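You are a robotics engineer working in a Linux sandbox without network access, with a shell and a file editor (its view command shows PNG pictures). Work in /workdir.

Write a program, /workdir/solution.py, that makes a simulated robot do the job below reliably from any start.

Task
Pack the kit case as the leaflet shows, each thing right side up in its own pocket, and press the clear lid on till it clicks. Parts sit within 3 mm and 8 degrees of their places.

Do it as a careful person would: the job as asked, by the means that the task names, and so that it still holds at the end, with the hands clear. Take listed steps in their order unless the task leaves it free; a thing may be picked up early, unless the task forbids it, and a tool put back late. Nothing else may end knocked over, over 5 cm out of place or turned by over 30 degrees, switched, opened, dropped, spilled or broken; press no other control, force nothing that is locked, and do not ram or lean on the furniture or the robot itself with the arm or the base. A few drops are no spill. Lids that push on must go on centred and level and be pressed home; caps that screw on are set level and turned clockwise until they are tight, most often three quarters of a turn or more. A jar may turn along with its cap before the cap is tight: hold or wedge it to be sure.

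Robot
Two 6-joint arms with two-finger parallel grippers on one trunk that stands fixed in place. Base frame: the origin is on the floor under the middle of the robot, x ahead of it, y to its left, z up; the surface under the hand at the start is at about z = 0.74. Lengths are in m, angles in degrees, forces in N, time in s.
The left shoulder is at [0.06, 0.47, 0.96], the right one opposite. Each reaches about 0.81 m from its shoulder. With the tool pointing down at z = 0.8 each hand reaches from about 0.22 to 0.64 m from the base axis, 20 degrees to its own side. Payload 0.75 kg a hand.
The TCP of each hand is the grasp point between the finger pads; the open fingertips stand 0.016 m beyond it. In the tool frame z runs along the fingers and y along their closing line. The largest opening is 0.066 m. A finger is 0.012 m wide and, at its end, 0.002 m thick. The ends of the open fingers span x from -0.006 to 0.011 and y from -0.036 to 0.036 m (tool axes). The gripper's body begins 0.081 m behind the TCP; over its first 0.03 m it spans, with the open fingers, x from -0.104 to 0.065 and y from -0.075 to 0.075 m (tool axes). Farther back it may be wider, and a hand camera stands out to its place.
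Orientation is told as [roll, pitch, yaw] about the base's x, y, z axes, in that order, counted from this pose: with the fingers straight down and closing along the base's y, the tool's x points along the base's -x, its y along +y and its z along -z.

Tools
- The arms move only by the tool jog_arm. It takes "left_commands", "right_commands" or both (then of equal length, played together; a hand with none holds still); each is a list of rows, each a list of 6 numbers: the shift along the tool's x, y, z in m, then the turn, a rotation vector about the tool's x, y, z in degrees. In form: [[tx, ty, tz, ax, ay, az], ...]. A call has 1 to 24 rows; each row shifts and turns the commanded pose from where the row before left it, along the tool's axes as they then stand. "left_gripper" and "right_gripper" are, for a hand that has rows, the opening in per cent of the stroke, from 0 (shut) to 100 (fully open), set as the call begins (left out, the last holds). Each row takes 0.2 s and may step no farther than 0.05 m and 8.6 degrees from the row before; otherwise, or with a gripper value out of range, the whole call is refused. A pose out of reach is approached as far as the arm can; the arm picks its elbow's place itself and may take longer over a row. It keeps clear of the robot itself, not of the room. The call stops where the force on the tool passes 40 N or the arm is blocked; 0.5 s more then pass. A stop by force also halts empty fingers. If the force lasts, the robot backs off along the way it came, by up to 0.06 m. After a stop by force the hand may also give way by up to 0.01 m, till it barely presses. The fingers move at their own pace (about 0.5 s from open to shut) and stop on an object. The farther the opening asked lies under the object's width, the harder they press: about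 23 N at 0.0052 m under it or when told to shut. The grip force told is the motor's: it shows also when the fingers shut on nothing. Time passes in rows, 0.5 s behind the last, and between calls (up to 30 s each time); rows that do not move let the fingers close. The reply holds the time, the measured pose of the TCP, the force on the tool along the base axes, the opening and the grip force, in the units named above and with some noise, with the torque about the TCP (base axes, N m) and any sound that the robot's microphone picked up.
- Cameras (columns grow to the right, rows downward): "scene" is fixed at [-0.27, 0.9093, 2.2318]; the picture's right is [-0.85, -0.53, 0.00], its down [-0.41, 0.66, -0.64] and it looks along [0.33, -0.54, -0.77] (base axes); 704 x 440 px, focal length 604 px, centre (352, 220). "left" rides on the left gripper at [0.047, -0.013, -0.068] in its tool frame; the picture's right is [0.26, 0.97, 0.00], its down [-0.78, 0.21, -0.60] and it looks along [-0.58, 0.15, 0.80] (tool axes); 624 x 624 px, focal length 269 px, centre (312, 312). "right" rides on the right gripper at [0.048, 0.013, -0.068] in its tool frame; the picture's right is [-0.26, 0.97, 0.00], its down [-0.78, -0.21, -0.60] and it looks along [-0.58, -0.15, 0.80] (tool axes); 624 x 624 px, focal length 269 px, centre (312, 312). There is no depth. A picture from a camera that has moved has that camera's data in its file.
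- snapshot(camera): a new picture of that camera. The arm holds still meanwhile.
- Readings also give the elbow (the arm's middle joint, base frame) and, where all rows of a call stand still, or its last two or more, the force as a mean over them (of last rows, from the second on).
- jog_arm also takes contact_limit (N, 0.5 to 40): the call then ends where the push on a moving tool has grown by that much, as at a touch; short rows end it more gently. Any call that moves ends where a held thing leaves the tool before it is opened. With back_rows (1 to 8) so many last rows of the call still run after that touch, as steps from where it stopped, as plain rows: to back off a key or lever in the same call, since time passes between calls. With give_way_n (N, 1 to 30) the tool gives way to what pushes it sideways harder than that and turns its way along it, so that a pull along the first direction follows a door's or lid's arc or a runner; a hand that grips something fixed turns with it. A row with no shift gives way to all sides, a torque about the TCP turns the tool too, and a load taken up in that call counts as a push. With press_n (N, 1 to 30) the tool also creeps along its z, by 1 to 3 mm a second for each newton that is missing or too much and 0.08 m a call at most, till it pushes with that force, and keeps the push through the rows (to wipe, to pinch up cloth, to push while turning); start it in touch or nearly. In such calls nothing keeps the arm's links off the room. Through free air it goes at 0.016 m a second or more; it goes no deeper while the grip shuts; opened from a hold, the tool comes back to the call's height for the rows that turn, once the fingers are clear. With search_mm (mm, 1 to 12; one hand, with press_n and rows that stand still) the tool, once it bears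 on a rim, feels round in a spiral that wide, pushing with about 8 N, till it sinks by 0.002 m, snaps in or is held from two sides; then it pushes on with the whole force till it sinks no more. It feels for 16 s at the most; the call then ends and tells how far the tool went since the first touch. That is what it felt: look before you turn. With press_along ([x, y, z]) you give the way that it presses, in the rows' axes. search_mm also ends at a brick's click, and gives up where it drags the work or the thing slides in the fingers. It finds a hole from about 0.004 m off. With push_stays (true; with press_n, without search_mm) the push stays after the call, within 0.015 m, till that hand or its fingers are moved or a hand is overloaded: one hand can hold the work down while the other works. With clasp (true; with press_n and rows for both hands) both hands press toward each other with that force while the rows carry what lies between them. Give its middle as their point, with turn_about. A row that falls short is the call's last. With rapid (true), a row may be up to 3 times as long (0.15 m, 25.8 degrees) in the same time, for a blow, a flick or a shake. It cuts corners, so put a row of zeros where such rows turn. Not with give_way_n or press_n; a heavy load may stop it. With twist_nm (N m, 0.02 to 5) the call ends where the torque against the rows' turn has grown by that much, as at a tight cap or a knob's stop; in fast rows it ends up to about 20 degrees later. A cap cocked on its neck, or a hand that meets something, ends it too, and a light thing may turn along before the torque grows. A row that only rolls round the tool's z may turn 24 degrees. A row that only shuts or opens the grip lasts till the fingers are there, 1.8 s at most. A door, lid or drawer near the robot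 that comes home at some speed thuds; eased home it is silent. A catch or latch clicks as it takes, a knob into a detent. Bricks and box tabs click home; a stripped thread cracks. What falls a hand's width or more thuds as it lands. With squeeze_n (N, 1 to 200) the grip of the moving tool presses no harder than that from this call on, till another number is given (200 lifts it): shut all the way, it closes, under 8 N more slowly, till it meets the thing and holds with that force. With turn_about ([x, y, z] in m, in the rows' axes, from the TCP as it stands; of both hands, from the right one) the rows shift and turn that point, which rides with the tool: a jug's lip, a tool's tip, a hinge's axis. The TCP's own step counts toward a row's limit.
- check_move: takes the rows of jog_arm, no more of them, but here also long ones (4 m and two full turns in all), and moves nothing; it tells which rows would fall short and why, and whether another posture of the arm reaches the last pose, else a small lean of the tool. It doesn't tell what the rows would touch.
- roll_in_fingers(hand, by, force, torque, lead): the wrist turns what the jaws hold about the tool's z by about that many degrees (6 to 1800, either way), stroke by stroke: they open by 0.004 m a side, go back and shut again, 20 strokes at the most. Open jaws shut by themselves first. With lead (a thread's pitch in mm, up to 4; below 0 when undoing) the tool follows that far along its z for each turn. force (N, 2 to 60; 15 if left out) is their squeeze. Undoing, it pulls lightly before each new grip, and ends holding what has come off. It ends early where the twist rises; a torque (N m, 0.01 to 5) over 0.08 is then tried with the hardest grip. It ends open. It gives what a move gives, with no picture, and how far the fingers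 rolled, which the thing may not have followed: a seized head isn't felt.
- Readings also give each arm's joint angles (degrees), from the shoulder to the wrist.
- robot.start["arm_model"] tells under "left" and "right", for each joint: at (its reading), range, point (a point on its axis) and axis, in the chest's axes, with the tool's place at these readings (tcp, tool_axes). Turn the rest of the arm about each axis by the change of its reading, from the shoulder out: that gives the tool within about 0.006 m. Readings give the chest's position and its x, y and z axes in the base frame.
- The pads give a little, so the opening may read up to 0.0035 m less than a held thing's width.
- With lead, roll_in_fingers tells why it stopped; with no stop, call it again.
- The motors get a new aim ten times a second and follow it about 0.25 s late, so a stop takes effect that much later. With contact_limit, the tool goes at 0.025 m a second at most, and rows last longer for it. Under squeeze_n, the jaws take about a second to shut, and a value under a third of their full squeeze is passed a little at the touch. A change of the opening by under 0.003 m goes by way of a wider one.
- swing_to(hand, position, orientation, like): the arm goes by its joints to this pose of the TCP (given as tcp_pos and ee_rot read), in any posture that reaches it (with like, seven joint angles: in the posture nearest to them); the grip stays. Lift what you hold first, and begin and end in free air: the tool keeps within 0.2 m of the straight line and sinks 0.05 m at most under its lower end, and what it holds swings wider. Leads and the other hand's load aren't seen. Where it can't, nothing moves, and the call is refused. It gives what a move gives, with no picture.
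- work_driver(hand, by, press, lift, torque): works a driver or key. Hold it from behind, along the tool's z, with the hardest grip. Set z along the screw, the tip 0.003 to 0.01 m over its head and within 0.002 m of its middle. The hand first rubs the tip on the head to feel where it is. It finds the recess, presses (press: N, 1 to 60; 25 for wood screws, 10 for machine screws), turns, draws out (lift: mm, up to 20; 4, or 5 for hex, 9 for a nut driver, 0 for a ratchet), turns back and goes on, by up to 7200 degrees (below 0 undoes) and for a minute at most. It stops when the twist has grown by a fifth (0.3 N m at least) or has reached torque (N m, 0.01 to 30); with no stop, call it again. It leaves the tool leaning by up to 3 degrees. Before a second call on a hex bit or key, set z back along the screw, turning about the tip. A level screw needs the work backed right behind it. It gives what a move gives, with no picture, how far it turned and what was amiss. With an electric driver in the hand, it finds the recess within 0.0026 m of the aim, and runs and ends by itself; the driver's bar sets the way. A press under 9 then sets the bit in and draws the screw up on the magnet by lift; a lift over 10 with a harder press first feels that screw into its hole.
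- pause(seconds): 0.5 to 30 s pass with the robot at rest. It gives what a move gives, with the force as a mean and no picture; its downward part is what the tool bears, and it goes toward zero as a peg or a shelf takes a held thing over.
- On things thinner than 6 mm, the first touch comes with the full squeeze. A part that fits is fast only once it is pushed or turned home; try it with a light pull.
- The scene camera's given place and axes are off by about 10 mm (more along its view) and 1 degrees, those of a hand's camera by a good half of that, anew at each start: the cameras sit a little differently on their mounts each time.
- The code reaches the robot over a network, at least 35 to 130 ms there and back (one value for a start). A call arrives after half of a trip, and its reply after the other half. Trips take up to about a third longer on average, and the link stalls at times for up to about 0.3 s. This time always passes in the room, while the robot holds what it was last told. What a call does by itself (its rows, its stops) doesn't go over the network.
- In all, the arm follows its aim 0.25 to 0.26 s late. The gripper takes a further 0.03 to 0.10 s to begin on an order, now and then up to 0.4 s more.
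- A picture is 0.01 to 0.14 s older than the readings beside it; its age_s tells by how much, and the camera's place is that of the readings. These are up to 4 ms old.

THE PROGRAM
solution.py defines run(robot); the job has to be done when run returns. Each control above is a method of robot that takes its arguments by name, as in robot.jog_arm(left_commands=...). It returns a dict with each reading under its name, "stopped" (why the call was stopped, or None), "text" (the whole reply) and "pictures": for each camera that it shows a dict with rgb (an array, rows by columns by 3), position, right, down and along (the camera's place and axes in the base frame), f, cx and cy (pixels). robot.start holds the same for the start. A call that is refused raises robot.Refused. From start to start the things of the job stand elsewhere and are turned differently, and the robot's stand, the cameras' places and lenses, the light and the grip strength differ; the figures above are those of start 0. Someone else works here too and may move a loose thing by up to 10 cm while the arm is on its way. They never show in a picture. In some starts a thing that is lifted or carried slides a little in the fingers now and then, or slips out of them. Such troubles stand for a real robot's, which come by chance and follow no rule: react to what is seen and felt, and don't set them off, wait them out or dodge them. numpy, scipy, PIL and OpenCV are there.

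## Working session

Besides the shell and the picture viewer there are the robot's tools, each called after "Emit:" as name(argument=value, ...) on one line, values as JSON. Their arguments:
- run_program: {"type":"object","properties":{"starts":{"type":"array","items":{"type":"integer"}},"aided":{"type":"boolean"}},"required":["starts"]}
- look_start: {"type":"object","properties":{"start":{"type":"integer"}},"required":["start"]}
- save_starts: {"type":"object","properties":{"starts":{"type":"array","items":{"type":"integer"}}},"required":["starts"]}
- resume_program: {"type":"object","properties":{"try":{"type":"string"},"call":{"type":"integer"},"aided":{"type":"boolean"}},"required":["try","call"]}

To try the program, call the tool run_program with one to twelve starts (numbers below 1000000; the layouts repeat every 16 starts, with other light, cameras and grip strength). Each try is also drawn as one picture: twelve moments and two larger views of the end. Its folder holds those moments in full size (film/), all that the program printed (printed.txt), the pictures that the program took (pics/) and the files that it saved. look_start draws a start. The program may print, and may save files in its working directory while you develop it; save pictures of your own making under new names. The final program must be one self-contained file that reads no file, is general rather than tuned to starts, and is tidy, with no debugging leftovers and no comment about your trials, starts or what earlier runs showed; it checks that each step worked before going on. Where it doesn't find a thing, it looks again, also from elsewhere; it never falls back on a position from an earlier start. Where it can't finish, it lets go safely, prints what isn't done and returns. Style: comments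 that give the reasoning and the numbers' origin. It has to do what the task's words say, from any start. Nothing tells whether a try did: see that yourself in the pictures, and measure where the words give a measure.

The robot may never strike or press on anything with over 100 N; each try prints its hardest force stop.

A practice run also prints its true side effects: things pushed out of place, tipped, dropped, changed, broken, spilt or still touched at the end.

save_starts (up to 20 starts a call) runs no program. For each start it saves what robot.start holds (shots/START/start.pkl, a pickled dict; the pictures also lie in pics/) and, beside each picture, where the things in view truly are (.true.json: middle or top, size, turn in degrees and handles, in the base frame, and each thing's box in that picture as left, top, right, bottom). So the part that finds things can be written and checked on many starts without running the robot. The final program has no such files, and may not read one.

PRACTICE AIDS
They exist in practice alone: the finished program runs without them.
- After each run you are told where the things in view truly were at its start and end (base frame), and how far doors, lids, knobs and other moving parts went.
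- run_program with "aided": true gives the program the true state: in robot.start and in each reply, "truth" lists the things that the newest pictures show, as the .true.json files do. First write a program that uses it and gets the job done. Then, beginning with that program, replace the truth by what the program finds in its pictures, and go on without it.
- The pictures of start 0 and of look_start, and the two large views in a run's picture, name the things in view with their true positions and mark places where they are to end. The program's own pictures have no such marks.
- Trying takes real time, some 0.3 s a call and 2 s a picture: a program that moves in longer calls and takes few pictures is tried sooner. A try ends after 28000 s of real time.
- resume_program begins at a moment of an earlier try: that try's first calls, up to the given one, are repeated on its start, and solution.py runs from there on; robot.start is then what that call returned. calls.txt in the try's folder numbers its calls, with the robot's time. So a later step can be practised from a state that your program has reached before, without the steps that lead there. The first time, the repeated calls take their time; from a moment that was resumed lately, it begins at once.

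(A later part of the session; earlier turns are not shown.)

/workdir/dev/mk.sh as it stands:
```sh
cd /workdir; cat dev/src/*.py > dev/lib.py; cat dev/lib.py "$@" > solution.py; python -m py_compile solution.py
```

```bash
cd /workdir && cat dev/src/80_robot.py; cat dev/rec.py dev/e8.py
```

```text
# ---------------------------------------------------------------- getting to know the scene

# Tool places (x, y, heading, tilt; degrees) for the left arm, mirrored for the right one. From
# SURVEY_HEIGHT their views overlap and cover all of the table that the arms reach.
SURVEY = ((0.58, 0.10, -55, 20), (0.56, 0.28, -65, -15), (0.58, 0.40, -55, -20), (0.54, 0.53, -10, -25),
          (0.38, 0.18, -15, -25), (0.43, 0.09, 30, -25), (0.38, 0.54, 10, -25), (0.39, 0.45, -20, -25))
SURVEY_HEIGHT = 0.94
FIRST_LOOKS = ((0.42, 0.12, -45, 0), (0.36, 0.02, -45, 0), (0.32, 0.08, -20, 10),
               (0.42, 0.2, -80, 5), (0.3, 0.2, -30, 10))
REST = (0.30, 0.52, 0, 0)


def mirrored(arm, place, height):
    x, y, heading, tilt = place
    sign = 1 if arm.side == "left" else -1
    return pose([x, sign * y, height], hand_rotation(sign * heading * DEG, tilt * DEG))


def calibration_postures(arm, case, view, count):
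    """Postures far apart from one another that all show the case well, clear of things behind it."""
    draw, tries = np.random.default_rng(0).uniform, 3000
    centre = case.place[:3, 3]
    spots = np.c_[centre[:2] + draw(-0.25, 0.25, (tries, 2)), draw(0.87, 1.03, tries)]
    out = spots - SHOULDER[arm.side]
    headings = np.arctan2(out[:, 1], out[:, 0]) + draw(-110, 110, tries) * DEG
    rolls = turn(np.outer(draw(-25, 25, tries) * DEG, [1, 0, 0]))
    tools = pose(spots, hand_rotation(headings, draw(-30, 25, tries) * DEG) @ rolls)
    joints, cameras = arm.joints_for(tools), tools @ inverse(view.tool) @ view.camera
    local = carry(inverse(cameras), carry(case.place, case.outline()[::6, :3]))
    shown = sample(view.open, local[..., :2] / np.maximum(local[..., 2:], 0.004) * view.focal + view.centre) > 0
    body, far_edge = carry(tools, gripper_points(FULL_GAP)[::5]), carry(case.place, corners(*TRAY, 0))[:, 0].max()
    good = np.flatnonzero((leeway(arm.side, joints) > 8 * DEG) & (shown.mean(1) > 0.8)
                          & (body[..., 2].min(1) > TABLE + 0.11) & (body[..., 0].max(1) < far_edge + 0.05))
    sight = cameras[good, :3, 3] - centre
    good = good[np.argsort((sight ** 2).sum(1) / sight[:, 2])[:max(60, len(good) // 2)]]  # near and steep
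    chosen = [arm.joints]
    for _ in range(min(count, len(good))):
        apart = np.linalg.norm((joints[good, None] - np.array(chosen)) * [3, 2, 2, 2, 2, 1], axis=2).min(1)
        chosen.append(joints[good[apart.argmax()]])
    return chosen[1:]


def moving_points(arm):
    """Points on the gripper and under its load, in tool axes."""
    if arm.hold is None:
        return gripper_points(FULL_GAP)
    return np.vstack([gripper_points(arm.hold.span), arm.hold.extent])


class Bench:
    """Both arms, and what they know of the table. One arm works while the other rests aside."""

    def __init__(self, robot):
        self.arms = {side: Arm(robot, side) for side in SIDES}
        self.scene = Scene()
        self.working = None
        self.last_place = np.array([0.45, 0])          # where a part was last reached for or held
        self.draw = np.random.default_rng(1).uniform  # so that no two searches look from the same places

    @property
    def hold(self):
        return self.arms["left"].hold or self.arms["right"].hold

    def travel(self, arm, goal):
        """Takes the arm and what it holds to a tool pose, over all things. Empty fingers open wide."""
        if self.working is not arm:
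            self.rest()
        self.working = arm
        arm.follow(route(arm, goal, self.scene.terrain(), moving_points(arm)), None if arm.hold else FULL_GAP)
        if np.linalg.norm(arm.tool[:3, 3] - goal[:3, 3]) > 25 * MM:
            raise Trouble(f"the {arm.side} arm did not get to its place")

    def rest(self):
        if self.working is not None:
            self.travel(self.working, mirrored(self.working, REST, 1.02))
            self.working = None

    def calibrate(self):
        """Shows each arm the case from many postures, then the table; returns views of the table."""
        case, calibration, views = self.scene.case, Calibration(self.arms), []
        case.place = None
        for arm in self.arms.values():
            arm.errors = np.zeros(18)

        def swing(arm, q):
            arm.follow(sweep(arm, arm.joints, q))

        def sight(arm):
            view = look(arm)
            fit = None if case.place is None else case.fit(view, case.place, ROUGH_CASE, COARSE)
            if fit is None or fit.share < 0.6 or fit.hits < 80:
                fit = case.search(view)
            if fit is not None:
                case.place = fit.place if case.place is None else case.place
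                calibration.add(view, fit)
                calibration.solve(case)
                view.update()
                return view

        for arm in self.arms.values():
            swing(arm, arm.joints_for(mirrored(arm, REST, 1.02)))
        for arm in self.arms.values():
            for place in FIRST_LOOKS:
                swing(arm, arm.joints_for(mirrored(arm, place, 1.0)))
                view = sight(arm)
                if view:
                    break
            else:
                raise Trouble(f"the {arm.side} hand does not find the case")
            own, postures = [view], calibration_postures(arm, case, view, 10)
            while postures:
                swing(arm, postures.pop(np.argmin([np.abs(q - arm.joints).max() for q in postures])))
                own.append(sight(arm))
            own = [view for view in own if view]
            around = carry(case.place, rectangle(0.33, 0.24, TABLE - FOAM_TOP, 5 * MM)[:, :3])
            pixels = [view.project(around)[None] for view in own]
            arm.mat_colour = np.median(np.vstack([sample(view.rgb, at)[sample(view.open, at) > 0]
                                                  for view, at in zip(own, pixels)]), 0)
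            views += own[::3]
            for place in SURVEY:
                swing(arm, arm.joints_for(mirrored(arm, place, SURVEY_HEIGHT)))
                views.append(look(arm))
                fit = case.fit(views[-1], case.place, ROUGH_CASE / 5, FINE)
                if fit.hits > 150 and fit.share > 0.6:
                    calibration.add(views[-1], fit)
            calibration.solve(case)
            swing(arm, arm.joints_for(mirrored(arm, REST, 1.02)))
        for view in views:
            view.update()
        return views

    def can_look_from(self, arm, tools, terrain):
        clear = terrain.headroom(carry(tools, moving_points(arm))) > 10 * MM
        return clear & (leeway(arm.side, arm.joints_for(tools)) > 0)

    def survey(self):
        """Looks over the whole table anew, from all the places that are clear."""
        views, terrain = [], self.scene.terrain()
        for arm in sorted(self.arms.values(), key=lambda arm: arm is not self.working):
            for place in SURVEY:
                height = SURVEY_HEIGHT + 0.06 * bool(arm.hold and arm.hold.kind is LID)
                nearby = place + self.draw(-1, 1, (8, 4)) * [0.015, 0.015, 10, 0]
                tools = np.array([mirrored(arm, near, height) for near in nearby])
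                for tool in tools[self.can_look_from(arm, tools, terrain)][:1]:
                    self.travel(arm, tool)
                    view = look(arm)
                    view.open = view.without(arm.hold.hides(view) if arm.hold else [], 4)
                    views.append(view)
        self.find_case(views)
        self.scene.take_stock(views, self.hold and self.hold.kind)
        if self.hold is None and self.scene.lid is None:
            self.hunt_lid()
        for kind in SEARCH_ORDER:
            if self.hold is None and kind is not RING and self.scene.missing(kind) > 0:
                self.hunt(kind, views)

    def hunt_lid(self):
        """A lid that does not stand on the table lies about where it was last held, for it cannot roll."""
        lead = np.r_[self.last_place + self.draw(-0.02, 0.02, 2), TABLE + 0.085]
        place = search_fallen_lid(self.look_round(lead), lead)
        if place is not None:
            self.scene.note(Part(LID, place))

    def hunt(self, kind, views):
        """Has a close look at whatever may be a part of that kind that does not stand on the table."""
        scene = self.scene

        def traces(views):
            return [scene.traces(kind, view) for view in views]

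        rows, columns = np.indices(scene.ground.shape)
        away = np.hypot(*(np.array([columns, rows]).T - to_cells(self.last_place)).T) * MAP_CELL
        for lead in leads(kind, views, traces(views), scene.ground / (1 + (away / 0.25) ** 2), 4):
            near = self.look_round(lead) if scene.missing(kind) > 0 else []
            around = np.zeros_like(scene.ground)
            fill(around, lead + circle(0.035, 0)[:, :3], 1)
            for closer in leads(kind, near, traces(near), around, 1) if len(near) > 1 else []:
                place = search_fallen(kind, near, traces(near), closer)
                if place is not None:
                    scene.note_found(Part(kind, place))
        if scene.missing(kind) > 0:  # what was refuted may have been the part after all
            scene.refuted = [part for part in scene.refuted if part.kind is not kind]

    def look_round(self, point):
        """Close views of a point from as many sides as the nearer arm can reach."""
        arm = self.arms["left" if point[1] > 0 else "right"]
        views, terrain, count = [], self.scene.terrain(), 8000
        tools = pose(rotation=hand_rotation(self.draw(-180, 180, count) * DEG, self.draw(-30, 35, count) * DEG))
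        cameras = tools @ arm.read_mount
        eyes = point + np.c_[self.draw(-0.11, 0.11, (count, 2)), self.draw(0.15, 0.19, count)]
        tools[:, :3, 3] = eyes - cameras[:, :3, 3]
        rays = ((point - eyes)[:, None] @ cameras[:, :3, :3])[:, 0]
        across, down = (rays[:, :2] / rays[:, 2:]).T
        # The fingers hide the picture's lower half, and the picture ends 1.16 focal lengths from its middle.
        good = np.flatnonzero((np.abs(across) < 0.55) & (down < -0.35) & (down > -0.65) & (rays[:, 2] > 0))
        good = good[self.can_look_from(arm, tools[good], terrain)]
        for azimuth in np.arange(4) * 90 * DEG if len(good) else []:
            wanted = point + [0.1 * np.cos(azimuth), 0.1 * np.sin(azimuth), 0.16]
            turning = np.abs(arm.joints_for(tools[good]) - arm.joints).max(1)
            self.travel(arm, tools[good[(np.linalg.norm(eyes[good] - wanted, axis=1) + 0.01 * turning).argmin()]])
            views.append(look(arm))
        return views

    def find_case(self, views):
        case = self.scene.case
        outline, before = case.outline(), case.place

        def fit_at(place):
            case.place = levelled(place, FOAM_TOP)
            masks = [view.without(self.scene.packed_bodies(), 2) for view in views]
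            return Fit(views, masks, lambda eye: outline, case.place, ON_TABLE, (5, 3, 2, 2))

        fit = fit_at(case.place)
        note('find_case', fit.hits, fit.share)  # dev
        if fit.share < 0.5:
            guesses = [found.place for found in map(case.search, views) if found]
            fit = max([fit] + [fit_at(guess) for guess in guesses], key=lambda fit: fit.hits)
            note('find_case again', len(guesses), fit.hits, fit.share)  # dev
        case.place = levelled(fit.place, FOAM_TOP) if fit.share > 0.33 else before


# ---- development only: keeps every view and reply
import pickle, time, sys, traceback
LOG = {'views': [], 'moves': [], 'notes': []}
_look = look
def look(arm, *a, **k):
    v = _look(arm, *a, **k)
    LOG['views'].append(dict(tag=sys._getframe(1).f_code.co_name, side=arm.side, joints=v.joints, gap=v.gap, errors=arm.errors.copy(),
        mount=arm.read_mount, png=cv2.imencode('.png', v.rgb)[1], time=arm.reply['time'], state=STATE()))
    v.index = len(LOG['views']) - 1
    return v
STATE = lambda: None
_follow = Arm.follow
def follow(self, path, *a, **k):
    q0 = self.joints; b = self.bias.copy()
    r = True
    try: _follow(self, path, *a, **k)
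    except Trouble: note('STOP', self.reply['stopped'], self.reply['text'][:300]); raise
    LOG['moves'].append(dict(side=self.side, q0=q0, want=path[-1], got=self.joints, n=len(path), bias=b, time=self.reply['time'], ok=r,
        force=self.reply[self.side + '_force'], gap=self.gap, by=sys._getframe(2).f_code.co_name))
Arm.follow = follow
_notes = open('notes.txt', 'w')
def note(*a):
    print(*['[' + ' '.join('%.1f' % v for v in x.ravel()) + ']' if isinstance(x, np.ndarray) else '%.2f' % x if isinstance(x, (float, np.floating)) else x for x in a], file=_notes, flush=True)
def dump():
    pickle.dump(LOG, open('log.pkl', 'wb'))

def run(robot):
    global STATE
    snap, last = robot.snapshot, {}
    class R:
        def __getattr__(s, k): return getattr(robot, k)
        def snapshot(s, **k): r = snap(**k); last['truth'] = r.get('truth'); return r
    try:
        p = Packer(R()); sc = p.scene
        def STATE():
            f = sys._getframe(2); d = dict(case=sc.case.place, filled=[k.filled for k in sc.case.pockets], loose=[(k.kind.name, k.place) for k in sc.loose], lid=sc.lid and sc.lid.place, truth=last.get('truth'))
            L = f.f_locals
            if p.hold: d['hold'] = (p.hold.kind.name, p.hold.grip)
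            if 'part' in L: d['part'] = (L['part'].kind.name, L['part'].place)
            if 'mouth' in L: d['mouth'] = L['mouth']
            LOG['errors'] = {s: a.errors for s, a in p.arms.items()}; LOG['mat'] = {s: a.mat_colour for s, a in p.arms.items()}; LOG['leaflet'] = sc.leaflet
            if not sc.loose and not any(d['filled']): LOG['case'] = sc.case.place
            return d
        LOG['truth'] = robot.start.get('truth')
        p.pack(); p.rest(); note('DONE', p.arms['left'].reply['time'], p.arms['right'].reply['time'])
    except Exception as e: note(traceback.format_exc()); print('exception', e)
    dump()
```

```bash
cd /workdir && cat dev/src/90_job.py
```

```text
# ---------------------------------------------------------------- a part in the fingers

class Hold:
    """A part in an arm's fingers; grip is its pose in the tool's frame."""

    def __init__(self, arm, part, grip):
        self.arm, self.kind, self.upright, self.grip = arm, part.kind, part.upright, grip
        self.span = span(part.kind, inverse(grip))
        self.seated_grip = grip  # as it was when the part last came to rest in the fingers
        self.missed = False      # whether a push has missed the pocket
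        self.bad = False         # whether this grasp is given up for setting the part in

    @property
    def place(self):
        return self.arm.tool @ self.grip

    @property
    def firm(self):
        """Whether the fingers stand as far apart as the part is wide; the pads give 1.5 mm."""
        return abs(self.arm.gap + 1.5 * MM - self.span) < 4 * MM

    @property
    def sizes(self):
        return np.r_[TRAY, LID_HEIGHT] if self.kind is LID else self.kind.sizes

    @property
    def extent(self):
        """Points all through the box that it fills, in tool axes."""
        steps = [np.linspace(0, size, int(size / 0.02) + 2) / MM for size in self.sizes]
        return carry(self.grip, grid(*steps) - self.sizes * [0.5, 0.5, 0])

    def hides(self, view):
        place = view.tool @ self.grip
        return dark_lid_bodies(place) if self.kind is LID else [carry(place, body_points(self.kind))]

    def tool_at(self, place):
        return place @ inverse(self.grip)

    def measure(self, view, sunk=0.0):
        """Sees how the part lies in the fingers, leaving out so much of its foot as is sunk.

        It settles by 0.3 mm; if more, its weight or a push has slid it down or up. A push that
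        misses the pocket may also turn it far on the pads.
        """
        if not self.firm:
            raise Trouble(f"the {self.kind.name} has slipped out")
        if not self.upright:
            return  # it is only being set down, and will be looked at there
        kind, shown, expected = self.kind, ([view], [view.open]), view.tool @ self.seated_grip
        yaw, order = 0.3 * DEG * (not kind.round), pad_order(inverse(self.grip))
        fit = fit_part(kind, *shown, expected, np.r_[[0.3 * MM] * 3, 0.2 * DEG, 0.4 * DEG, yaw][order], (2, 2), sunk)
        pads, doubt = pose([0, 0, grip_height(kind)]), np.r_[MM, 0.1 * MM, 3 * MM, 0.3 * DEG, 4 * DEG, yaw][order]
        leans = [0, -7, 7, -14, 14, -21, 21] if self.missed and not sunk else [0]
        turns = pose(rotation=turn(np.outer(leans, [0, DEG, 0])[:, order[:3]]))
        slid = max((best_fit(kind, *shown, guess, doubt, grid(0, 0, (-6, -3, 0, 3)), sunk)
                    for guess in expected @ pads @ turns @ inverse(pads)), key=lambda fit: fit.closeness)
        a, b = difference(expected, fit.place), difference(expected, slid.place)  # dev
        note('   hand', view.index, fit.seen, fit.closeness, np.r_[a[:3] / MM, a[4] / DEG], '|', slid.closeness, np.r_[b[:3] / MM, b[4] / DEG], 'gap', self.arm.gap / MM)  # dev
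        if slid.closeness > fit.closeness + 0.2:
            note('   SLID')  # dev
            fit, self.seated_grip = slid, inverse(view.tool) @ slid.place
        self.grip = inverse(view.tool) @ fit.place

    def line_up(self, mouth):
        """Sets the wrist so that the shoulder alone, sinking, takes the foot through the mouth.

        The wrist's short lever places the part to 0.5 mm; shoulder and elbow come to rest 1 to
        3 mm off. On an arc of one joint it does not matter where that joint comes to rest.
        """
        arm = self.arm
        joints = [1, 3, 4] if self.kind.round else [1, 3, 4, 5]
        levers = np.array([0, 0, 0, 0.17, 0.2, self.sizes[0] / 2])
        for _ in range(3):
            q = arm.joints

            def miss(values):
                q[joints] = values
                return difference(mouth, arm.true_pose(q) @ self.grip)[[0, 1, 2, 5]][:len(joints)] / MM

            q[joints] = least_squares(miss, q[joints], method="lm").x
            change = np.clip(q - arm.joints, -4 * DEG, 4 * DEG)
            note('   line', (change * levers / MM)[3:], (self.place[2, 3] - mouth[2, 3]) / MM)  # dev
            off = np.abs(change) * levers
            if np.linalg.norm(off) < 0.7 * MM:
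                break
            arm.follow([arm.joints + change * (off > 0.2 * MM)])

    def depth_in(self, mouth):
        return -difference(mouth, self.place)[2]

    def sink(self, mouth, depth):
        """Takes the foot to a depth in the mouth by the shoulder alone."""
        arm, drop = self.arm, depth - self.depth_in(mouth)
        change = np.eye(6)[1] * drop / np.linalg.norm((self.place[:3, 3] - SHOULDER[arm.side])[:2])
        arm.follow([arm.joints + change * share for share in (0.4, 0.7, 1)], free=False)

    def bear(self, aim, lead, radius=0.0):
        """The shoulder leans on the foot while the wrist takes it over the aim, or once round it.

        lead is how far the foot would sink if free; blocked, each millimetre pushes with 0.8 N.
        """
        arm, q = self.arm, self.arm.joints
        if arm.command is None:
            arm.anchor()
        middle, width = arm.dead_band(q)
        _, axes, points = chain(arm.side, q)
        slopes = np.cross(axes, self.place[:3, 3] - points)
        angles = np.arange(11) * 45 * DEG
        around = np.c_[np.cos(angles), np.sin(angles), 0 * angles] * np.c_[[0.7] + [1] * 8 + [0.5, 0]]
        off = np.r_[(aim - self.place)[:2, 3], 0 if self.kind.round else difference(self.place, aim)[5]]
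        path = off + (radius * around if radius else np.zeros((3, 3)))
        wrist = np.linalg.solve(np.c_[slopes[3:, :2], axes[3:, 2]].T, path.T).T
        commands = np.tile(backward(arm.side, arm.command), (len(wrist), 1))
        commands[:, 1] = q[1] + middle[1] + width[1] - lead / slopes[1, 2]
        ways = np.sign(np.diff(wrist, axis=0, prepend=0) if radius else wrist) * [1, 1, 0]
        ways[-1] = 0
        commands[:, 3:] = q[3:] + middle[3:] + wrist + ways * width[3:]
        arm.send(commands)


# ---------------------------------------------------------------- the job

class Packer(Bench):
    def sight(self, part, views):
        """Corrects a loose part's place from close views of it."""
        kind, axes = part.kind, part.place[:3, :3]
        masks = [view.without([] if part.fallen else self.scene.bodies([part]), 2) for view in views]
        lean = 3 * DEG * (lean_of(part.place) > DEG)
        doubt = np.r_[ON_TABLE[:3] @ np.abs(axes), [lean, lean, ON_TABLE[5]] @ np.abs(axes) * [1, 1, not kind.round]]
        fit = best_fit(kind, views, masks, part.place, doubt, grid(*[(-4, 0, 4)] * 2, 0) @ axes)
        d = difference(part.place, fit.place)  # dev
        note('   sight', views[-1].index, fit.hits, fit.share, d[:3] / MM, d[3:] / DEG)  # dev
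        # A part that is there shows 0.6 of its outline or more; a leg, whose shaft mirrors the mat,
        # or the lid over the case, only 0.42.
        if fit.share < (0.5 if len(views) == 1 and kind not in (LEG, LID) else 0.35):
            self.scene.refuted.append(part)
            raise Trouble(f"the {kind.name} is not as it was")
        part.place = fit.place

    def take(self, move, part):
        arm, kind, self.last_place = move.arm, part.kind, part.place[:2, 3]

        def wanted():
            return part.place @ move.take @ move.grasp

        self.travel(arm, raised(wanted(), part.points[:, 2].max() - carry(wanted(), [PAD])[0, 2] + 22 * MM))
        views = [look(arm)]
        self.sight(part, views)
        for _ in range(2):
            arm.reach(wanted(), 2 * MM, opening(kind, move.grasp, move.spare))
            views.append(look(arm))
            self.sight(part, views)
            off = (arm.tool - wanted())[:3, 3]
            if abs(off[2]) < 1.5 * MM and np.linalg.norm(off) < 3 * MM:
                break
        arm.set_gap(0)
        # Closing squares the part up between the pads, but leaves its place along them.
        view = look(arm)
        guess = view.tool @ small_move(difference(view.tool, wanted()) * [1, 0, 1, 0, 1, 0]) @ inverse(move.grasp)
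        doubt, order = np.r_[MM, MM, 0.3 * MM, 0.5 * DEG, 0.3 * DEG, DEG * (not kind.round)], pad_order(move.grasp)
        fit = best_fit(kind, [view], [view.open], guess, doubt[order], grid((-2, 0, 2), 0, 0)[:, order[:3]])
        d = difference(guess, fit.place)  # dev
        note('   off', off[:3] / MM, 'held', view.index, fit.seen, fit.closeness, d[:3] / MM, d[3:] / DEG, 'gap', arm.gap / MM)  # dev
        hold = Hold(arm, part, inverse(view.tool) @ fit.place)
        if not hold.firm:
            raise Trouble(f"the fingers did not get the {kind.name}")
        arm.hold = hold
        self.scene.forget(part)

    def bring(self, hold, place):
        self.travel(hold.arm, hold.tool_at(place))
        view = look(hold.arm)
        hold.measure(view)
        return view

    def let_go(self, hold, spare):
        hold.arm.set_gap(min(hold.span + spare, FULL_GAP))
        hold.arm.hold = None
        hold.arm.go(raised(hold.arm.tool, HOVER))

    def set_down(self, hold, place):
        arm, kind = hold.arm, hold.kind
        view = self.bring(hold, raised(place, 0.025))
        if hold.upright:
            around = carry(place, rectangle(*hold.sizes[:2] + 10 * MM, 0, 3 * MM)[:, :3])
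            hidden = hold.hides(view) + self.scene.bodies(lid_height=LID_HEIGHT) + [self.scene.case_body()]
            mat = view.pick(view.painted(dimmed(MAT, 0.5)), around, view.without(hidden, 3))
            note('   spot', view.index, len(mat), mat.mean())  # dev
            if len(mat) > 10 and mat.mean() < 0.25:
                self.scene.failed_spots.append(place[:2, 3])
                raise Trouble(f"the spot for the {kind.name} is not free")

        def off():
            return middle_of(kind, hold.place) - middle_of(kind, place)

        arm.go(hold.tool_at(raised(place, -MM)), 0.008, free=False)
        for _ in range(2):
            if off()[2] > 1.5 * MM:
                arm.go(raised(arm.tool, -2 * MM - off()[2]), free=False)
        note('   down', off() / MM, difference(place, hold.place)[3:] / DEG)  # dev
        if off()[2] > 6 * MM:
            self.scene.failed_spots.append(place[:2, 3])
            raise Trouble(f"something is under the {kind.name}")
        arm.relax()
        turned = about_z(turn_vector((hold.place @ inverse(place))[:3, :3])[2]) @ place[:3, :3]
        self.scene.note(Part(kind, round_middle(kind, middle_of(kind, place) + off() * [1, 1, 0], turned)))
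        self.let_go(hold, SPARE_AT_PICK)

    def sight_case(self, views, hold=None):
        """The case's pose as close views show it."""
        case, through_lid = self.scene.case, bool(hold) and hold.kind is LID
        own = case.outline()

        def outline(eye):
            """Under the lid no pocket is open, but the packed parts show through it."""
            parts = [(pocket.content, part_outline(pocket.kind, carry(inverse(pocket.content), [eye])[0]))
                     for pocket in case.pockets if through_lid]
            return np.vstack([own] + [moved(place, edges[edges[:, 2] > POCKET_DEPTH]) for place, edges in parts])

        hidden = [] if through_lid else self.scene.bodies()
        masks = [view.without(hidden + (hold.hides(view) if hold else []), 3) for view in views]
        doubt = [3 * MM, 3 * MM, MM, 0.3 * DEG, 0.3 * DEG, DEG]
        fit = Fit(views, masks, outline, case.place, doubt, COARSE)
        if fit.share < 0.45:  # it may have been nudged
            fit = max([fit] + [Fit(views, masks, outline, case.place @ pose(shift), doubt, COARSE)
                               for shift in grid(*[(-6, 0, 6)] * 2, 0)], key=lambda fit: fit.hits)
        d = difference(case.place, fit.place)  # dev
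        note('   case', views[-1].index, fit.hits, fit.share, d[:3] / MM, d[3:] / DEG)  # dev
        if fit.share < 0.33:
            raise Trouble("the case is not where it was")
        case.place = levelled(fit.place, FOAM_TOP)
        return fit.place

    def enter(self, hold, in_case):
        """Brings the foot well into a mouth, given in the case's frame; returns the mouth as last seen.

        The bevels guide a foot in from 2 mm off under a push of 5 to 10 N. On the lip a foot reads
        up to 3 mm deep, as the foam and the arm give.
        """
        arm, kind = hold.arm, hold.kind
        for shift in [(0, 0, 0), (0, 0, 0), (2, 0, 0), (-2, 0, 0), (0, 2, 0), (0, -2, 0)]:
            attempt = hold.__dict__['attempt'] = hold.__dict__.get('attempt', -1) + 1  # dev
            views = [self.bring(hold, raised(self.scene.case.place @ in_case, 0.04))]
            mouth = self.sight_case(views, hold) @ in_case
            for _ in range(3):
                off = difference(raised(mouth, 5 * MM), hold.place)
                if abs(off[2]) > 2.5 * MM or np.linalg.norm(off[:2]) > 3 * MM:
                    arm.go(hold.tool_at(raised(mouth, 5 * MM)))
            views.append(look(arm))
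            hold.measure(views[-1], 2 * MM)  # so near, the foot's edge is not told from the pocket's
            if lean_of(inverse(mouth) @ hold.place) > 3 * DEG:  # it has turned in the fingers
                arm.go(hold.tool_at(raised(mouth, 5 * MM)))
            mouth = self.sight_case(views, hold) @ in_case
            aim = mouth @ pose(np.multiply(shift, MM))
            inside = np.clip(sink_depth(kind, hold.tool_at(in_case)) - MM, LEAST_DEPTH, 6 * MM)
            hold.line_up(aim)
            hold.sink(mouth, 4 * MM)
            note('   sink', difference(mouth, hold.place)[:3] / MM, arm.reply[arm.side + '_force'], 'inside', inside / MM)  # dev
            stage = -1  # dev
            for lead, radius in ((6, 0), (7, 0), (6, 1.5), (13, 0)):
                if hold.depth_in(mouth) < inside:
                    hold.bear(aim, lead * MM, radius * MM)
                    stage += 1  # dev
                    note('   bear', stage, difference(mouth, hold.place)[:3] / MM, arm.reply[arm.side + '_force'])  # dev
            if hold.depth_in(mouth) >= inside:
                pressed = arm.tool
                arm.relax()
                hold.measure(look(arm), max(hold.depth_in(mouth), 0) + 2 * MM)
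                note('   ATTEMPT', kind.name, attempt, stage, hold.depth_in(mouth) / MM)  # dev
                if -difference(mouth, pressed @ hold.grip)[2] >= inside - 1.5 * MM:  # else it only slid up
                    return mouth
            hold.missed = True
        hold.bad = True
        raise Trouble(f"the {kind.name} does not go in")

    def insert(self, hold, leave, pocket):
        """Sets a part in its pocket and has a look at it; returns whether that look leaves no doubt."""
        arm, kind = hold.arm, hold.kind
        pocket.tried = True
        mouth = self.enter(hold, pocket.place @ leave)
        deepest = sink_depth(kind, hold.tool_at(leave))
        if hold.depth_in(mouth) < deepest - 2 * MM:
            arm.go(hold.tool_at(raised(mouth, -deepest)), 0.004, free=False)
        note('   deep', difference(mouth, hold.place)[:3] / MM, deepest / MM)  # dev
        # Fingertips that bear on the foam would drag the case as they part, and stay against the part.
        wanted = max(deepest - MM, LEAST_DEPTH + MM)
        excess = hold.depth_in(mouth) - wanted  # dev
        if hold.depth_in(mouth) > wanted + 0.5 * MM:
            hold.sink(mouth, wanted)
            note('   eased', excess / MM, difference(mouth, hold.place)[:3] / MM)  # dev
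        for _ in range(2):
            if hold.depth_in(mouth) < LEAST_DEPTH - 0.5 * MM:  # the joints have sprung back too far
                hold.sink(mouth, wanted)
                note('   RESUNK', difference(mouth, hold.place)[:3] / MM, wanted / MM)  # dev
        # The hand rises a few millimetres askew, so it opens as wide as the neighbours allow.
        terrain = self.scene.terrain()
        spares = [spare for spare in np.linspace(SPARE_AT_RELEASE, SPARE_AT_PICK, 4)
                  if terrain.crowding(carry(raised(arm.tool, 3 * MM), gripper_points(hold.span + spare))) < 1]
        note('   spare', max(spares, default=SPARE_AT_RELEASE) / MM)  # dev
        pocket.filled = True
        self.let_go(hold, max(spares, default=SPARE_AT_RELEASE))
        view = look(arm)
        seat = self.sight_case([view]) @ raised(pocket.place, -POCKET_DEPTH)
        shown = [view], [view.without(self.scene.bodies([pocket]), 2)]
        doubt = [1.5 * MM, 1.5 * MM, 0.5 * MM, 0.5 * DEG, 0.5 * DEG, 2 * DEG * (not kind.round)]
        fit = fit_part(kind, *shown, seat, doubt, FINE, POCKET_DEPTH)
        d = difference(seat, fit.place)  # dev
        note('   check', view.index, fit.seen, fit.share, fit.closeness, d[:3] / MM, d[3:] / DEG)  # dev
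        pocket.filled = fit.share > 0.5 and np.linalg.norm(difference(seat, fit.place)[:3]) < 2.5 * MM
        if not pocket.filled:
            raise Trouble(f"the {kind.name} does not seem to sit in its pocket")
        return fit.share > 0.8  # from this one side, a part that is wedged in the mouth may still show 0.75

    def put_lid_on(self, hold, leave):
        """Sets the lid round the foam and presses till it clicks, which takes 8 to 15 N."""
        arm = hold.arm
        arm.sounds = ""
        self.enter(hold, leave)
        for force in (8, 13, 18, 25):
            if "snap" not in arm.sounds:
                arm.command = None
                arm.call(arm.robot.jog_arm, **{arm.side + "_commands": [[0] * 6] * 10}, press_n=force,
                         press_along=(-arm.tool[2, :3]).tolist())
                note('   press', force, arm.reply[arm.side + '_force'], arm.sounds)  # dev
        if "snap" not in arm.sounds:
            hold.bad = True
            raise Trouble("the lid does not click")
        arm.relax()
        self.scene.closed = True
        self.scene.note(Part(LID, self.scene.goal(LID)))
        self.let_go(hold, SPARE_AT_PICK)
        look(arm)  # dev

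    def back_off(self):
        """Lifts the working hand clear. It keeps a part that it holds well, and lets go of all else."""
        arm = self.working
        if arm is not None:
            arm.relax()
            if arm.hold:
                self.last_place = arm.tool[:2, 3]
            if not (arm.hold and arm.hold.firm):
                self.scene.lid_lost |= bool(arm.hold) and arm.hold.kind is LID
                arm.hold = None
                arm.set_gap(min(arm.gap + 10 * MM, FULL_GAP))
            arm.go(raised(arm.tool, 0.04 + 0.04 * self.scene.lid_lost))

    def choose(self):
        """The part to take next, and how: the leaflet's next, unless another has to be moved first."""
        scene, arms = self.scene, list(self.arms.values())
        kind = scene.next_kind
        for part in scene.loose:
            if part.fallen or (part.kind not in (kind, RING) and soon_hemmed_in(arms, scene, part)):
                move = plan_move(arms, scene, part, direct=part.kind is kind)
                if move:
                    return move, part
        parts = [part for part in scene.loose + [scene.lid] if part and part.kind is kind]
        plans = [(move, part) for part in parts for move in [plan_move(arms, scene, part)] if move]
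        if plans:
            return min(plans, key=lambda plan: plan[0].cost)
        for part in parts:
            near = sorted((other for other in scene.loose if other is not part and other.kind is not RING),
                          key=lambda other: np.linalg.norm((other.place - part.place)[:2, 3]))[:3]
            for group in [group for size in (1, 2, 3) for group in combinations(near, size)]:
                for other in group if can_be_taken(arms, scene, part, list(group)) else []:
                    move = plan_move(arms, scene, other, direct=False)
                    if move:
                        return move, other
        raise Trouble(f"no {kind.name} is in {'reach' if parts else 'sight'}")

    def advance(self):
        """Does the next step of the leaflet, or takes a part a stage nearer to its place."""
        scene = self.scene
        if self.hold is None:
            move, part = self.choose()
            note(part.kind.name, move.arm.side, 'tilt', round(np.arcsin((part.place @ move.take @ move.grasp)[2, 0]) / DEG), 'lean', round(lean_of(part.place) / DEG), 'cost', move.cost, 'relay' * (move.spot is not None), part.place[:2, 3] / MM, 't', max(a.reply['time'] for a in self.arms.values()))  # dev
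            self.take(move, part)
        hold = self.hold
        move = plan_move(list(self.arms.values()), scene, hold, direct=hold.kind is scene.next_kind and not hold.bad)
        if move is None:
            raise Trouble(f"there is no place in reach for the {hold.kind.name}")
        note('   move', move.cost, move.spot is not None and move.spot[:2, 3] / MM, 'J', move.arm.joints_for(hold.tool_at((scene.goal(hold.kind) if move.spot is None else move.spot) @ move.leave)) / DEG)  # dev
        if move.spot is not None:
            self.set_down(hold, move.spot @ move.leave)
            if not hold.upright and lean_of(move.spot) < DEG:
                self.survey()  # shows whether the right end has come up
        elif hold.kind is LID:
            self.put_lid_on(hold, move.leave)
        elif not self.insert(hold, move.leave, scene.next_pocket(hold.kind)) or scene.next_kind is LID:
            self.survey()  # all must be right before more is packed round it, or the lid locks it in

    def pack(self):
        """Works through the leaflet; after any trouble it takes stock and goes on from what it finds."""
        for last in (False, False, True):
            try:
                self.scene.take_stock(self.calibrate())
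                break
            except SNAGS as trouble:
                note('TROUBLE', trouble, '' if isinstance(trouble, Trouble) else traceback.format_exc())  # dev
                if last:
                    raise
                print(f"Beginning again, because {trouble}.")
        note('found', len(self.scene.loose), self.scene.lid is not None, self.scene.leaflet is not None)  # dev
        moves, troubles, unsure = Counter(), Counter(), False
        while not self.scene.closed:
            step = sum(pocket.filled for pocket in self.scene.case.pockets)
            moves[step] += 1
            try:
                if unsure:
                    self.back_off()
                    self.survey()
                    unsure = False
                self.advance()
            except SNAGS as trouble:
                note('TROUBLE', trouble, '' if isinstance(trouble, Trouble) else traceback.format_exc())  # dev
                dump()  # dev
                troubles[step] += 1
                unsure = True
                if troubles[step] > 6:
                    raise
                print(f"Taking stock again, because {trouble}.")
            if moves[step] > 20:
                raise Trouble("the work does not get on")

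    def put_aside(self):
        """Sets what is still held down on a free spot; failing that, lowers it where it is till it touches."""
        self.back_off()
        hold = self.hold
        if hold is None:
            return
        move = plan_move(list(self.arms.values()), self.scene, hold, direct=False)
        if move is not None:
            self.set_down(hold, move.spot @ move.leave)
            return
        drop = self.scene.terrain().headroom(carry(hold.arm.tool, hold.extent))
        hold.arm.go(raised(hold.arm.tool, -max(drop, 0)), 0.008, free=False)
        self.let_go(hold, SPARE_AT_PICK)


def run(robot):
    packer = Packer(robot)
    steps = [packer.rest]
    try:
        packer.pack()
    except SNAGS as trouble:
        unpacked = [pocket.kind.name for pocket in packer.scene.case.pockets if not pocket.filled]
        print(f"Stopped because {trouble}. Not done: {', '.join(unpacked + ['the lid'])}.")
        steps.insert(0, packer.put_aside)
    for step in steps:
        try:
            step()
        except SNAGS as trouble:
            print(f"While clearing the hands, {trouble}.")
    if packer.scene.closed:
        print("All parts are seen in their pockets, and the lid has clicked.")
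```

```bash
cd /workdir && sh dev/mk.sh dev/rec.py dev/e8.py && cat dev/sum.py && cat dev/e14.py
```

```text
import sys,glob,re
for f in sorted(glob.glob(f'/workdir/runs/{int(sys.argv[1]):03d}_start*/notes.txt')):
    T=open(f).read().split('\n');s=re.findall(r'start(\d+)',f)[0]
    att=' '.join('%s%s'%tuple(l.split()[-3:-1]) for l in T if 'ATTEMPT' in l).replace('0-1','.')
    chk=[float(l.split()[3]) for l in T if l.startswith('   check')]
    print(s,'L%d'%(int(s)%16),'DONE' if any(l.startswith('DONE') for l in T) else 'FAILED','att',att,'| chk %.2f'%min(chk+[9]),'slid',sum('SLID' in l for l in T),'relay',sum('relay' in l for l in T),'press',[l.split()[1] for l in T if l.startswith('   press')])
    for i,l in enumerate(T):
        if re.search(r'TROUBLE|STOP|ANCHOR|Error|pocket |stock \[\(',l): print('     ',i+1,l.strip()[:170])


# force rolled insertion and stop after the packs
ROLL_COST = -0.6
_advance = Packer.advance
def _adv(self):
    if self.scene.next_kind is LUBE:
        self.survey(); note('END', [p.filled for p in self.scene.case.pockets[:8]]); self.scene.closed = True; return
    _advance(self)
Packer.advance = _adv
_insert = Packer.insert
def _ins(self, hold, leave, pocket):
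    note('   ROLL', hold.kind.name, round(lean_of(leave) / DEG), 'span', hold.span / MM)
    _insert(self, hold, leave, pocket)
Packer.insert = _ins
```

Emit:
run_program(starts=[96,99,100,103], aided=true)

```text
start 96: the program ran to its end; ended at 868 s after 609 calls; force stops 0; side effects: none; picture: runs/033_start96/film.png
truly, at the start (base frame, m): kit case middle [0.418, -0.07, 0.751], turned -90.0 degrees; red switch box middle [0.285, -0.137, 0.751], turned 79.0 degrees; brown switch box middle [0.3, -0.511, 0.751], turned 139.0 degrees; blue switch box middle [0.258, -0.433, 0.751], turned -18.0 degrees; white controller pack middle [0.253, -0.218, 0.751], turned 99.0 degrees; white controller pack middle [0.248, -0.315, 0.751], turned 14.0 degrees; purple ball middle [0.453, 0.298, 0.757], turned 108.0 degrees; black ball seat middle [0.568, 0.12, 0.751], turned -10.0 degrees; cable tin middle [0.559, -0.037, 0.752], turned 7.0 degrees; tenting leg middle [0.356, -0.234, 0.757], turned -35.0 degrees; tenting leg middle [0.264, 0.192, 0.757], turned 30.0 degrees; tenting leg middle [0.377, 0.355, 0.757], turned 27.0 degrees; tenting leg middle [0.324, 0.31, 0.757], turned -21.0 degrees; brass knob middle [0.579, 0.031, 0.751], turned 140.0 degrees; brass knob middle [0.398, 0.263, 0.751], turned -60.0 degrees; screw vial middle [0.463, 0.148, 0.76], turned 14.0 degrees
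truly, at the end (base frame, m): kit case middle [0.42, -0.068, 0.751], turned -90.0 degrees; red switch box middle [0.48, 0.016, 0.761], turned 90.0 degrees; brown switch box middle [0.48, -0.068, 0.761], turned -90.0 degrees; blue switch box middle [0.479, -0.153, 0.761], turned 90.0 degrees; white controller pack middle [0.419, -0.131, 0.761], turned 90.0 degrees; white controller pack middle [0.419, -0.172, 0.761], turned 90.0 degrees; purple ball middle [0.42, 0.033, 0.767], turned 58.0 degrees; black ball seat middle [0.42, -0.015, 0.761], turned -33.0 degrees; cable tin middle [0.42, -0.074, 0.762], turned 28.0 degrees; tenting leg middle [0.359, -0.016, 0.767], turned -36.0 degrees; tenting leg middle [0.36, -0.043, 0.767], turned 140.0 degrees; tenting leg middle [0.36, 0.011, 0.767], turned -13.0 degrees; tenting leg middle [0.36, 0.04, 0.767], turned -60.0 degrees; brass knob middle [0.359, -0.107, 0.761], turned 112.0 degrees; brass knob middle [0.359, -0.075, 0.761], turned -50.0 degrees; screw vial middle [0.359, -0.139, 0.77], turned 23.0 degrees

start 99: the program ran to its end; ended at 1073 s after 706 calls; force stops 0; side effects: none; picture: runs/033_start99/film.png
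truly, at the start (base frame, m): kit case middle [0.487, -0.122, 0.751], turned 1.0 degrees; red switch box middle [0.454, -0.398, 0.751], turned -10.0 degrees; brown switch box middle [0.432, -0.509, 0.751], turned -14.0 degrees; blue switch box middle [0.445, -0.455, 0.751], turned 11.0 degrees; white controller pack middle [0.41, -0.309, 0.751], turned -45.0 degrees; white controller pack middle [0.353, -0.272, 0.751], turned 0.0 degrees; purple ball middle [0.676, 0.296, 0.757], turned -69.0 degrees; black ball seat middle [0.422, 0.216, 0.751], turned -112.0 degrees; cable tin middle [0.388, 0.328, 0.752], turned -99.0 degrees; tenting leg middle [0.492, 0.265, 0.757], turned 68.0 degrees; tenting leg middle [0.572, 0.143, 0.757], turned 151.0 degrees; tenting leg middle [0.651, 0.101, 0.757], turned -158.0 degrees; tenting leg middle [0.366, 0.136, 0.757], turned -156.0 degrees; brass knob middle [0.485, 0.196, 0.751], turned -115.0 degrees; brass knob middle [0.747, 0.228, 0.751], turned 42.0 degrees; screw vial middle [0.651, 0.16, 0.76], turned 62.0 degrees
truly, at the end (base frame, m): kit case middle [0.487, -0.122, 0.751], turned 1.0 degrees; red switch box middle [0.401, -0.063, 0.761], turned 1.0 degrees; brown switch box middle [0.486, -0.062, 0.761], turned 1.0 degrees; blue switch box middle [0.571, -0.061, 0.761], turned -179.0 degrees; white controller pack middle [0.591, -0.12, 0.761], turned 1.0 degrees; white controller pack middle [0.549, -0.121, 0.761], turned 1.0 degrees; purple ball middle [0.385, -0.125, 0.767], turned -99.0 degrees; black ball seat middle [0.435, -0.123, 0.761], turned -162.0 degrees; cable tin middle [0.492, -0.122, 0.762], turned -158.0 degrees; tenting leg middle [0.435, -0.184, 0.767], turned 9.0 degrees; tenting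 leg middle [0.407, -0.183, 0.767], turned 91.0 degrees; tenting leg middle [0.379, -0.184, 0.767], turned 52.0 degrees; tenting leg middle [0.463, -0.183, 0.767], turned 135.0 degrees; brass knob middle [0.526, -0.182, 0.761], turned 155.0 degrees; brass knob middle [0.494, -0.182, 0.761], turned -97.0 degrees; screw vial middle [0.559, -0.181, 0.77], turned -27.0 degrees
Taking stock again, because the cable tin is not as it was.

start 100: the program ran to its end; ended at 1054 s after 694 calls; force stops 0; side effects: none; picture: runs/033_start100/film.png
truly, at the start (base frame, m): kit case middle [0.454, -0.071, 0.751], turned -8.0 degrees; red switch box middle [0.319, -0.236, 0.751], turned 177.0 degrees; brown switch box middle [0.384, -0.501, 0.751], turned 113.0 degrees; blue switch box middle [0.514, -0.257, 0.751], turned 24.0 degrees; white controller pack middle [0.293, -0.31, 0.751], turned 6.0 degrees; white controller pack middle [0.372, -0.364, 0.751], turned 70.0 degrees; purple ball middle [0.379, 0.235, 0.757], turned -154.0 degrees; black ball seat middle [0.644, 0.241, 0.751], turned 76.0 degrees; cable tin middle [0.424, 0.335, 0.752], turned 119.0 degrees; tenting leg middle [0.484, 0.079, 0.757], turned 50.0 degrees; tenting leg middle [0.371, 0.109, 0.757], turned 160.0 degrees; tenting leg middle [0.561, 0.399, 0.757], turned 100.0 degrees; tenting leg middle [0.575, 0.218, 0.757], turned 127.0 degrees; brass knob middle [0.256, 0.025, 0.751], turned -97.0 degrees; brass knob middle [0.345, 0.181, 0.751], turned 95.0 degrees; screw vial middle [0.327, 0.271, 0.76], turned -83.0 degrees
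truly, at the end (base frame, m): kit case middle [0.455, -0.068, 0.751], turned -8.0 degrees; red switch box middle [0.38, 0.003, 0.761], turned 172.0 degrees; brown switch box middle [0.463, -0.009, 0.761], turned -8.0 degrees; blue switch box middle [0.547, -0.021, 0.761], turned 172.0 degrees; white controller pack middle [0.517, -0.077, 0.761], turned -8.0 degrees; white controller pack middle [0.558, -0.084, 0.761], turned -8.0 degrees; purple ball middle [0.354, -0.055, 0.767], turned -162.0 degrees; black ball seat middle [0.403, -0.06, 0.761], turned 58.0 degrees; cable tin middle [0.46, -0.069, 0.762], turned 170.0 degrees; tenting leg middle [0.395, -0.12, 0.767], turned 32.0 degrees; tenting leg middle [0.423, -0.124, 0.767], turned 141.0 degrees; tenting leg middle [0.339, -0.112, 0.767], turned 63.0 degrees; tenting leg middle [0.366, -0.117, 0.767], turned 119.0 degrees; brass knob middle [0.484, -0.133, 0.761], turned -126.0 degrees; brass knob middle [0.454, -0.128, 0.761], turned -156.0 degrees; screw vial middle [0.517, -0.139, 0.77], turned -82.0 degrees
Taking stock again, because the left arm stopped in row 8 (left hand): the held thing left the tool; the commanded pose is now the measured one.

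start 103: the program ran to its end; ended at 845 s after 602 calls; force stops 0; side effects: none; picture: runs/033_start103/film.png
truly, at the start (base frame, m): kit case middle [0.403, -0.07, 0.751], turned 4.0 degrees; red switch box middle [0.423, -0.275, 0.751], turned 108.0 degrees; brown switch box middle [0.564, -0.229, 0.751], turned -165.0 degrees; blue switch box middle [0.305, -0.213, 0.751], turned 177.0 degrees; white controller pack middle [0.304, -0.28, 0.751], turned -126.0 degrees; white controller pack middle [0.273, -0.506, 0.751], turned -162.0 degrees; purple ball middle [0.595, 0.193, 0.757], turned 48.0 degrees; black ball seat middle [0.547, 0.307, 0.751], turned -49.0 degrees; cable tin middle [0.522, 0.086, 0.752], turned -80.0 degrees; tenting leg middle [0.231, -0.094, 0.757], turned -71.0 degrees; tenting leg middle [0.319, 0.251, 0.757], turned 53.0 degrees; tenting leg middle [0.295, 0.164, 0.757], turned 70.0 degrees; tenting leg middle [0.249, 0.063, 0.757], turned 135.0 degrees; brass knob middle [0.372, 0.319, 0.751], turned 27.0 degrees; brass knob middle [0.478, 0.287, 0.751], turned 169.0 degrees; screw vial middle [0.422, 0.196, 0.76], turned -41.0 degrees
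truly, at the end (base frame, m): kit case middle [0.403, -0.07, 0.751], turned 4.0 degrees; red switch box middle [0.315, -0.015, 0.761], turned 4.0 degrees; brown switch box middle [0.399, -0.009, 0.761], turned -176.0 degrees; blue switch box middle [0.483, -0.004, 0.761], turned 4.0 degrees; white controller pack middle [0.506, -0.062, 0.761], turned -176.0 degrees; white controller pack middle [0.465, -0.065, 0.761], turned 4.0 degrees; purple ball middle [0.3, -0.077, 0.767], turned 42.0 degrees; black ball seat middle [0.35, -0.073, 0.761], turned -71.0 degrees; cable tin middle [0.409, -0.069, 0.762], turned -106.0 degrees; tenting leg middle [0.355, -0.133, 0.767], turned -57.0 degrees; tenting leg middle [0.299, -0.137, 0.767], turned 138.0 degrees; tenting leg middle [0.327, -0.136, 0.767], turned -16.0 degrees; tenting leg middle [0.383, -0.131, 0.767], turned 179.0 degrees; brass knob middle [0.446, -0.126, 0.761], turned 41.0 degrees; brass knob middle [0.414, -0.129, 0.761], turned 173.0 degrees; screw vial middle [0.477, -0.125, 0.77], turned -57.0 degrees
Taking stock again, because the tenting leg does not seem to sit in its pocket.
```

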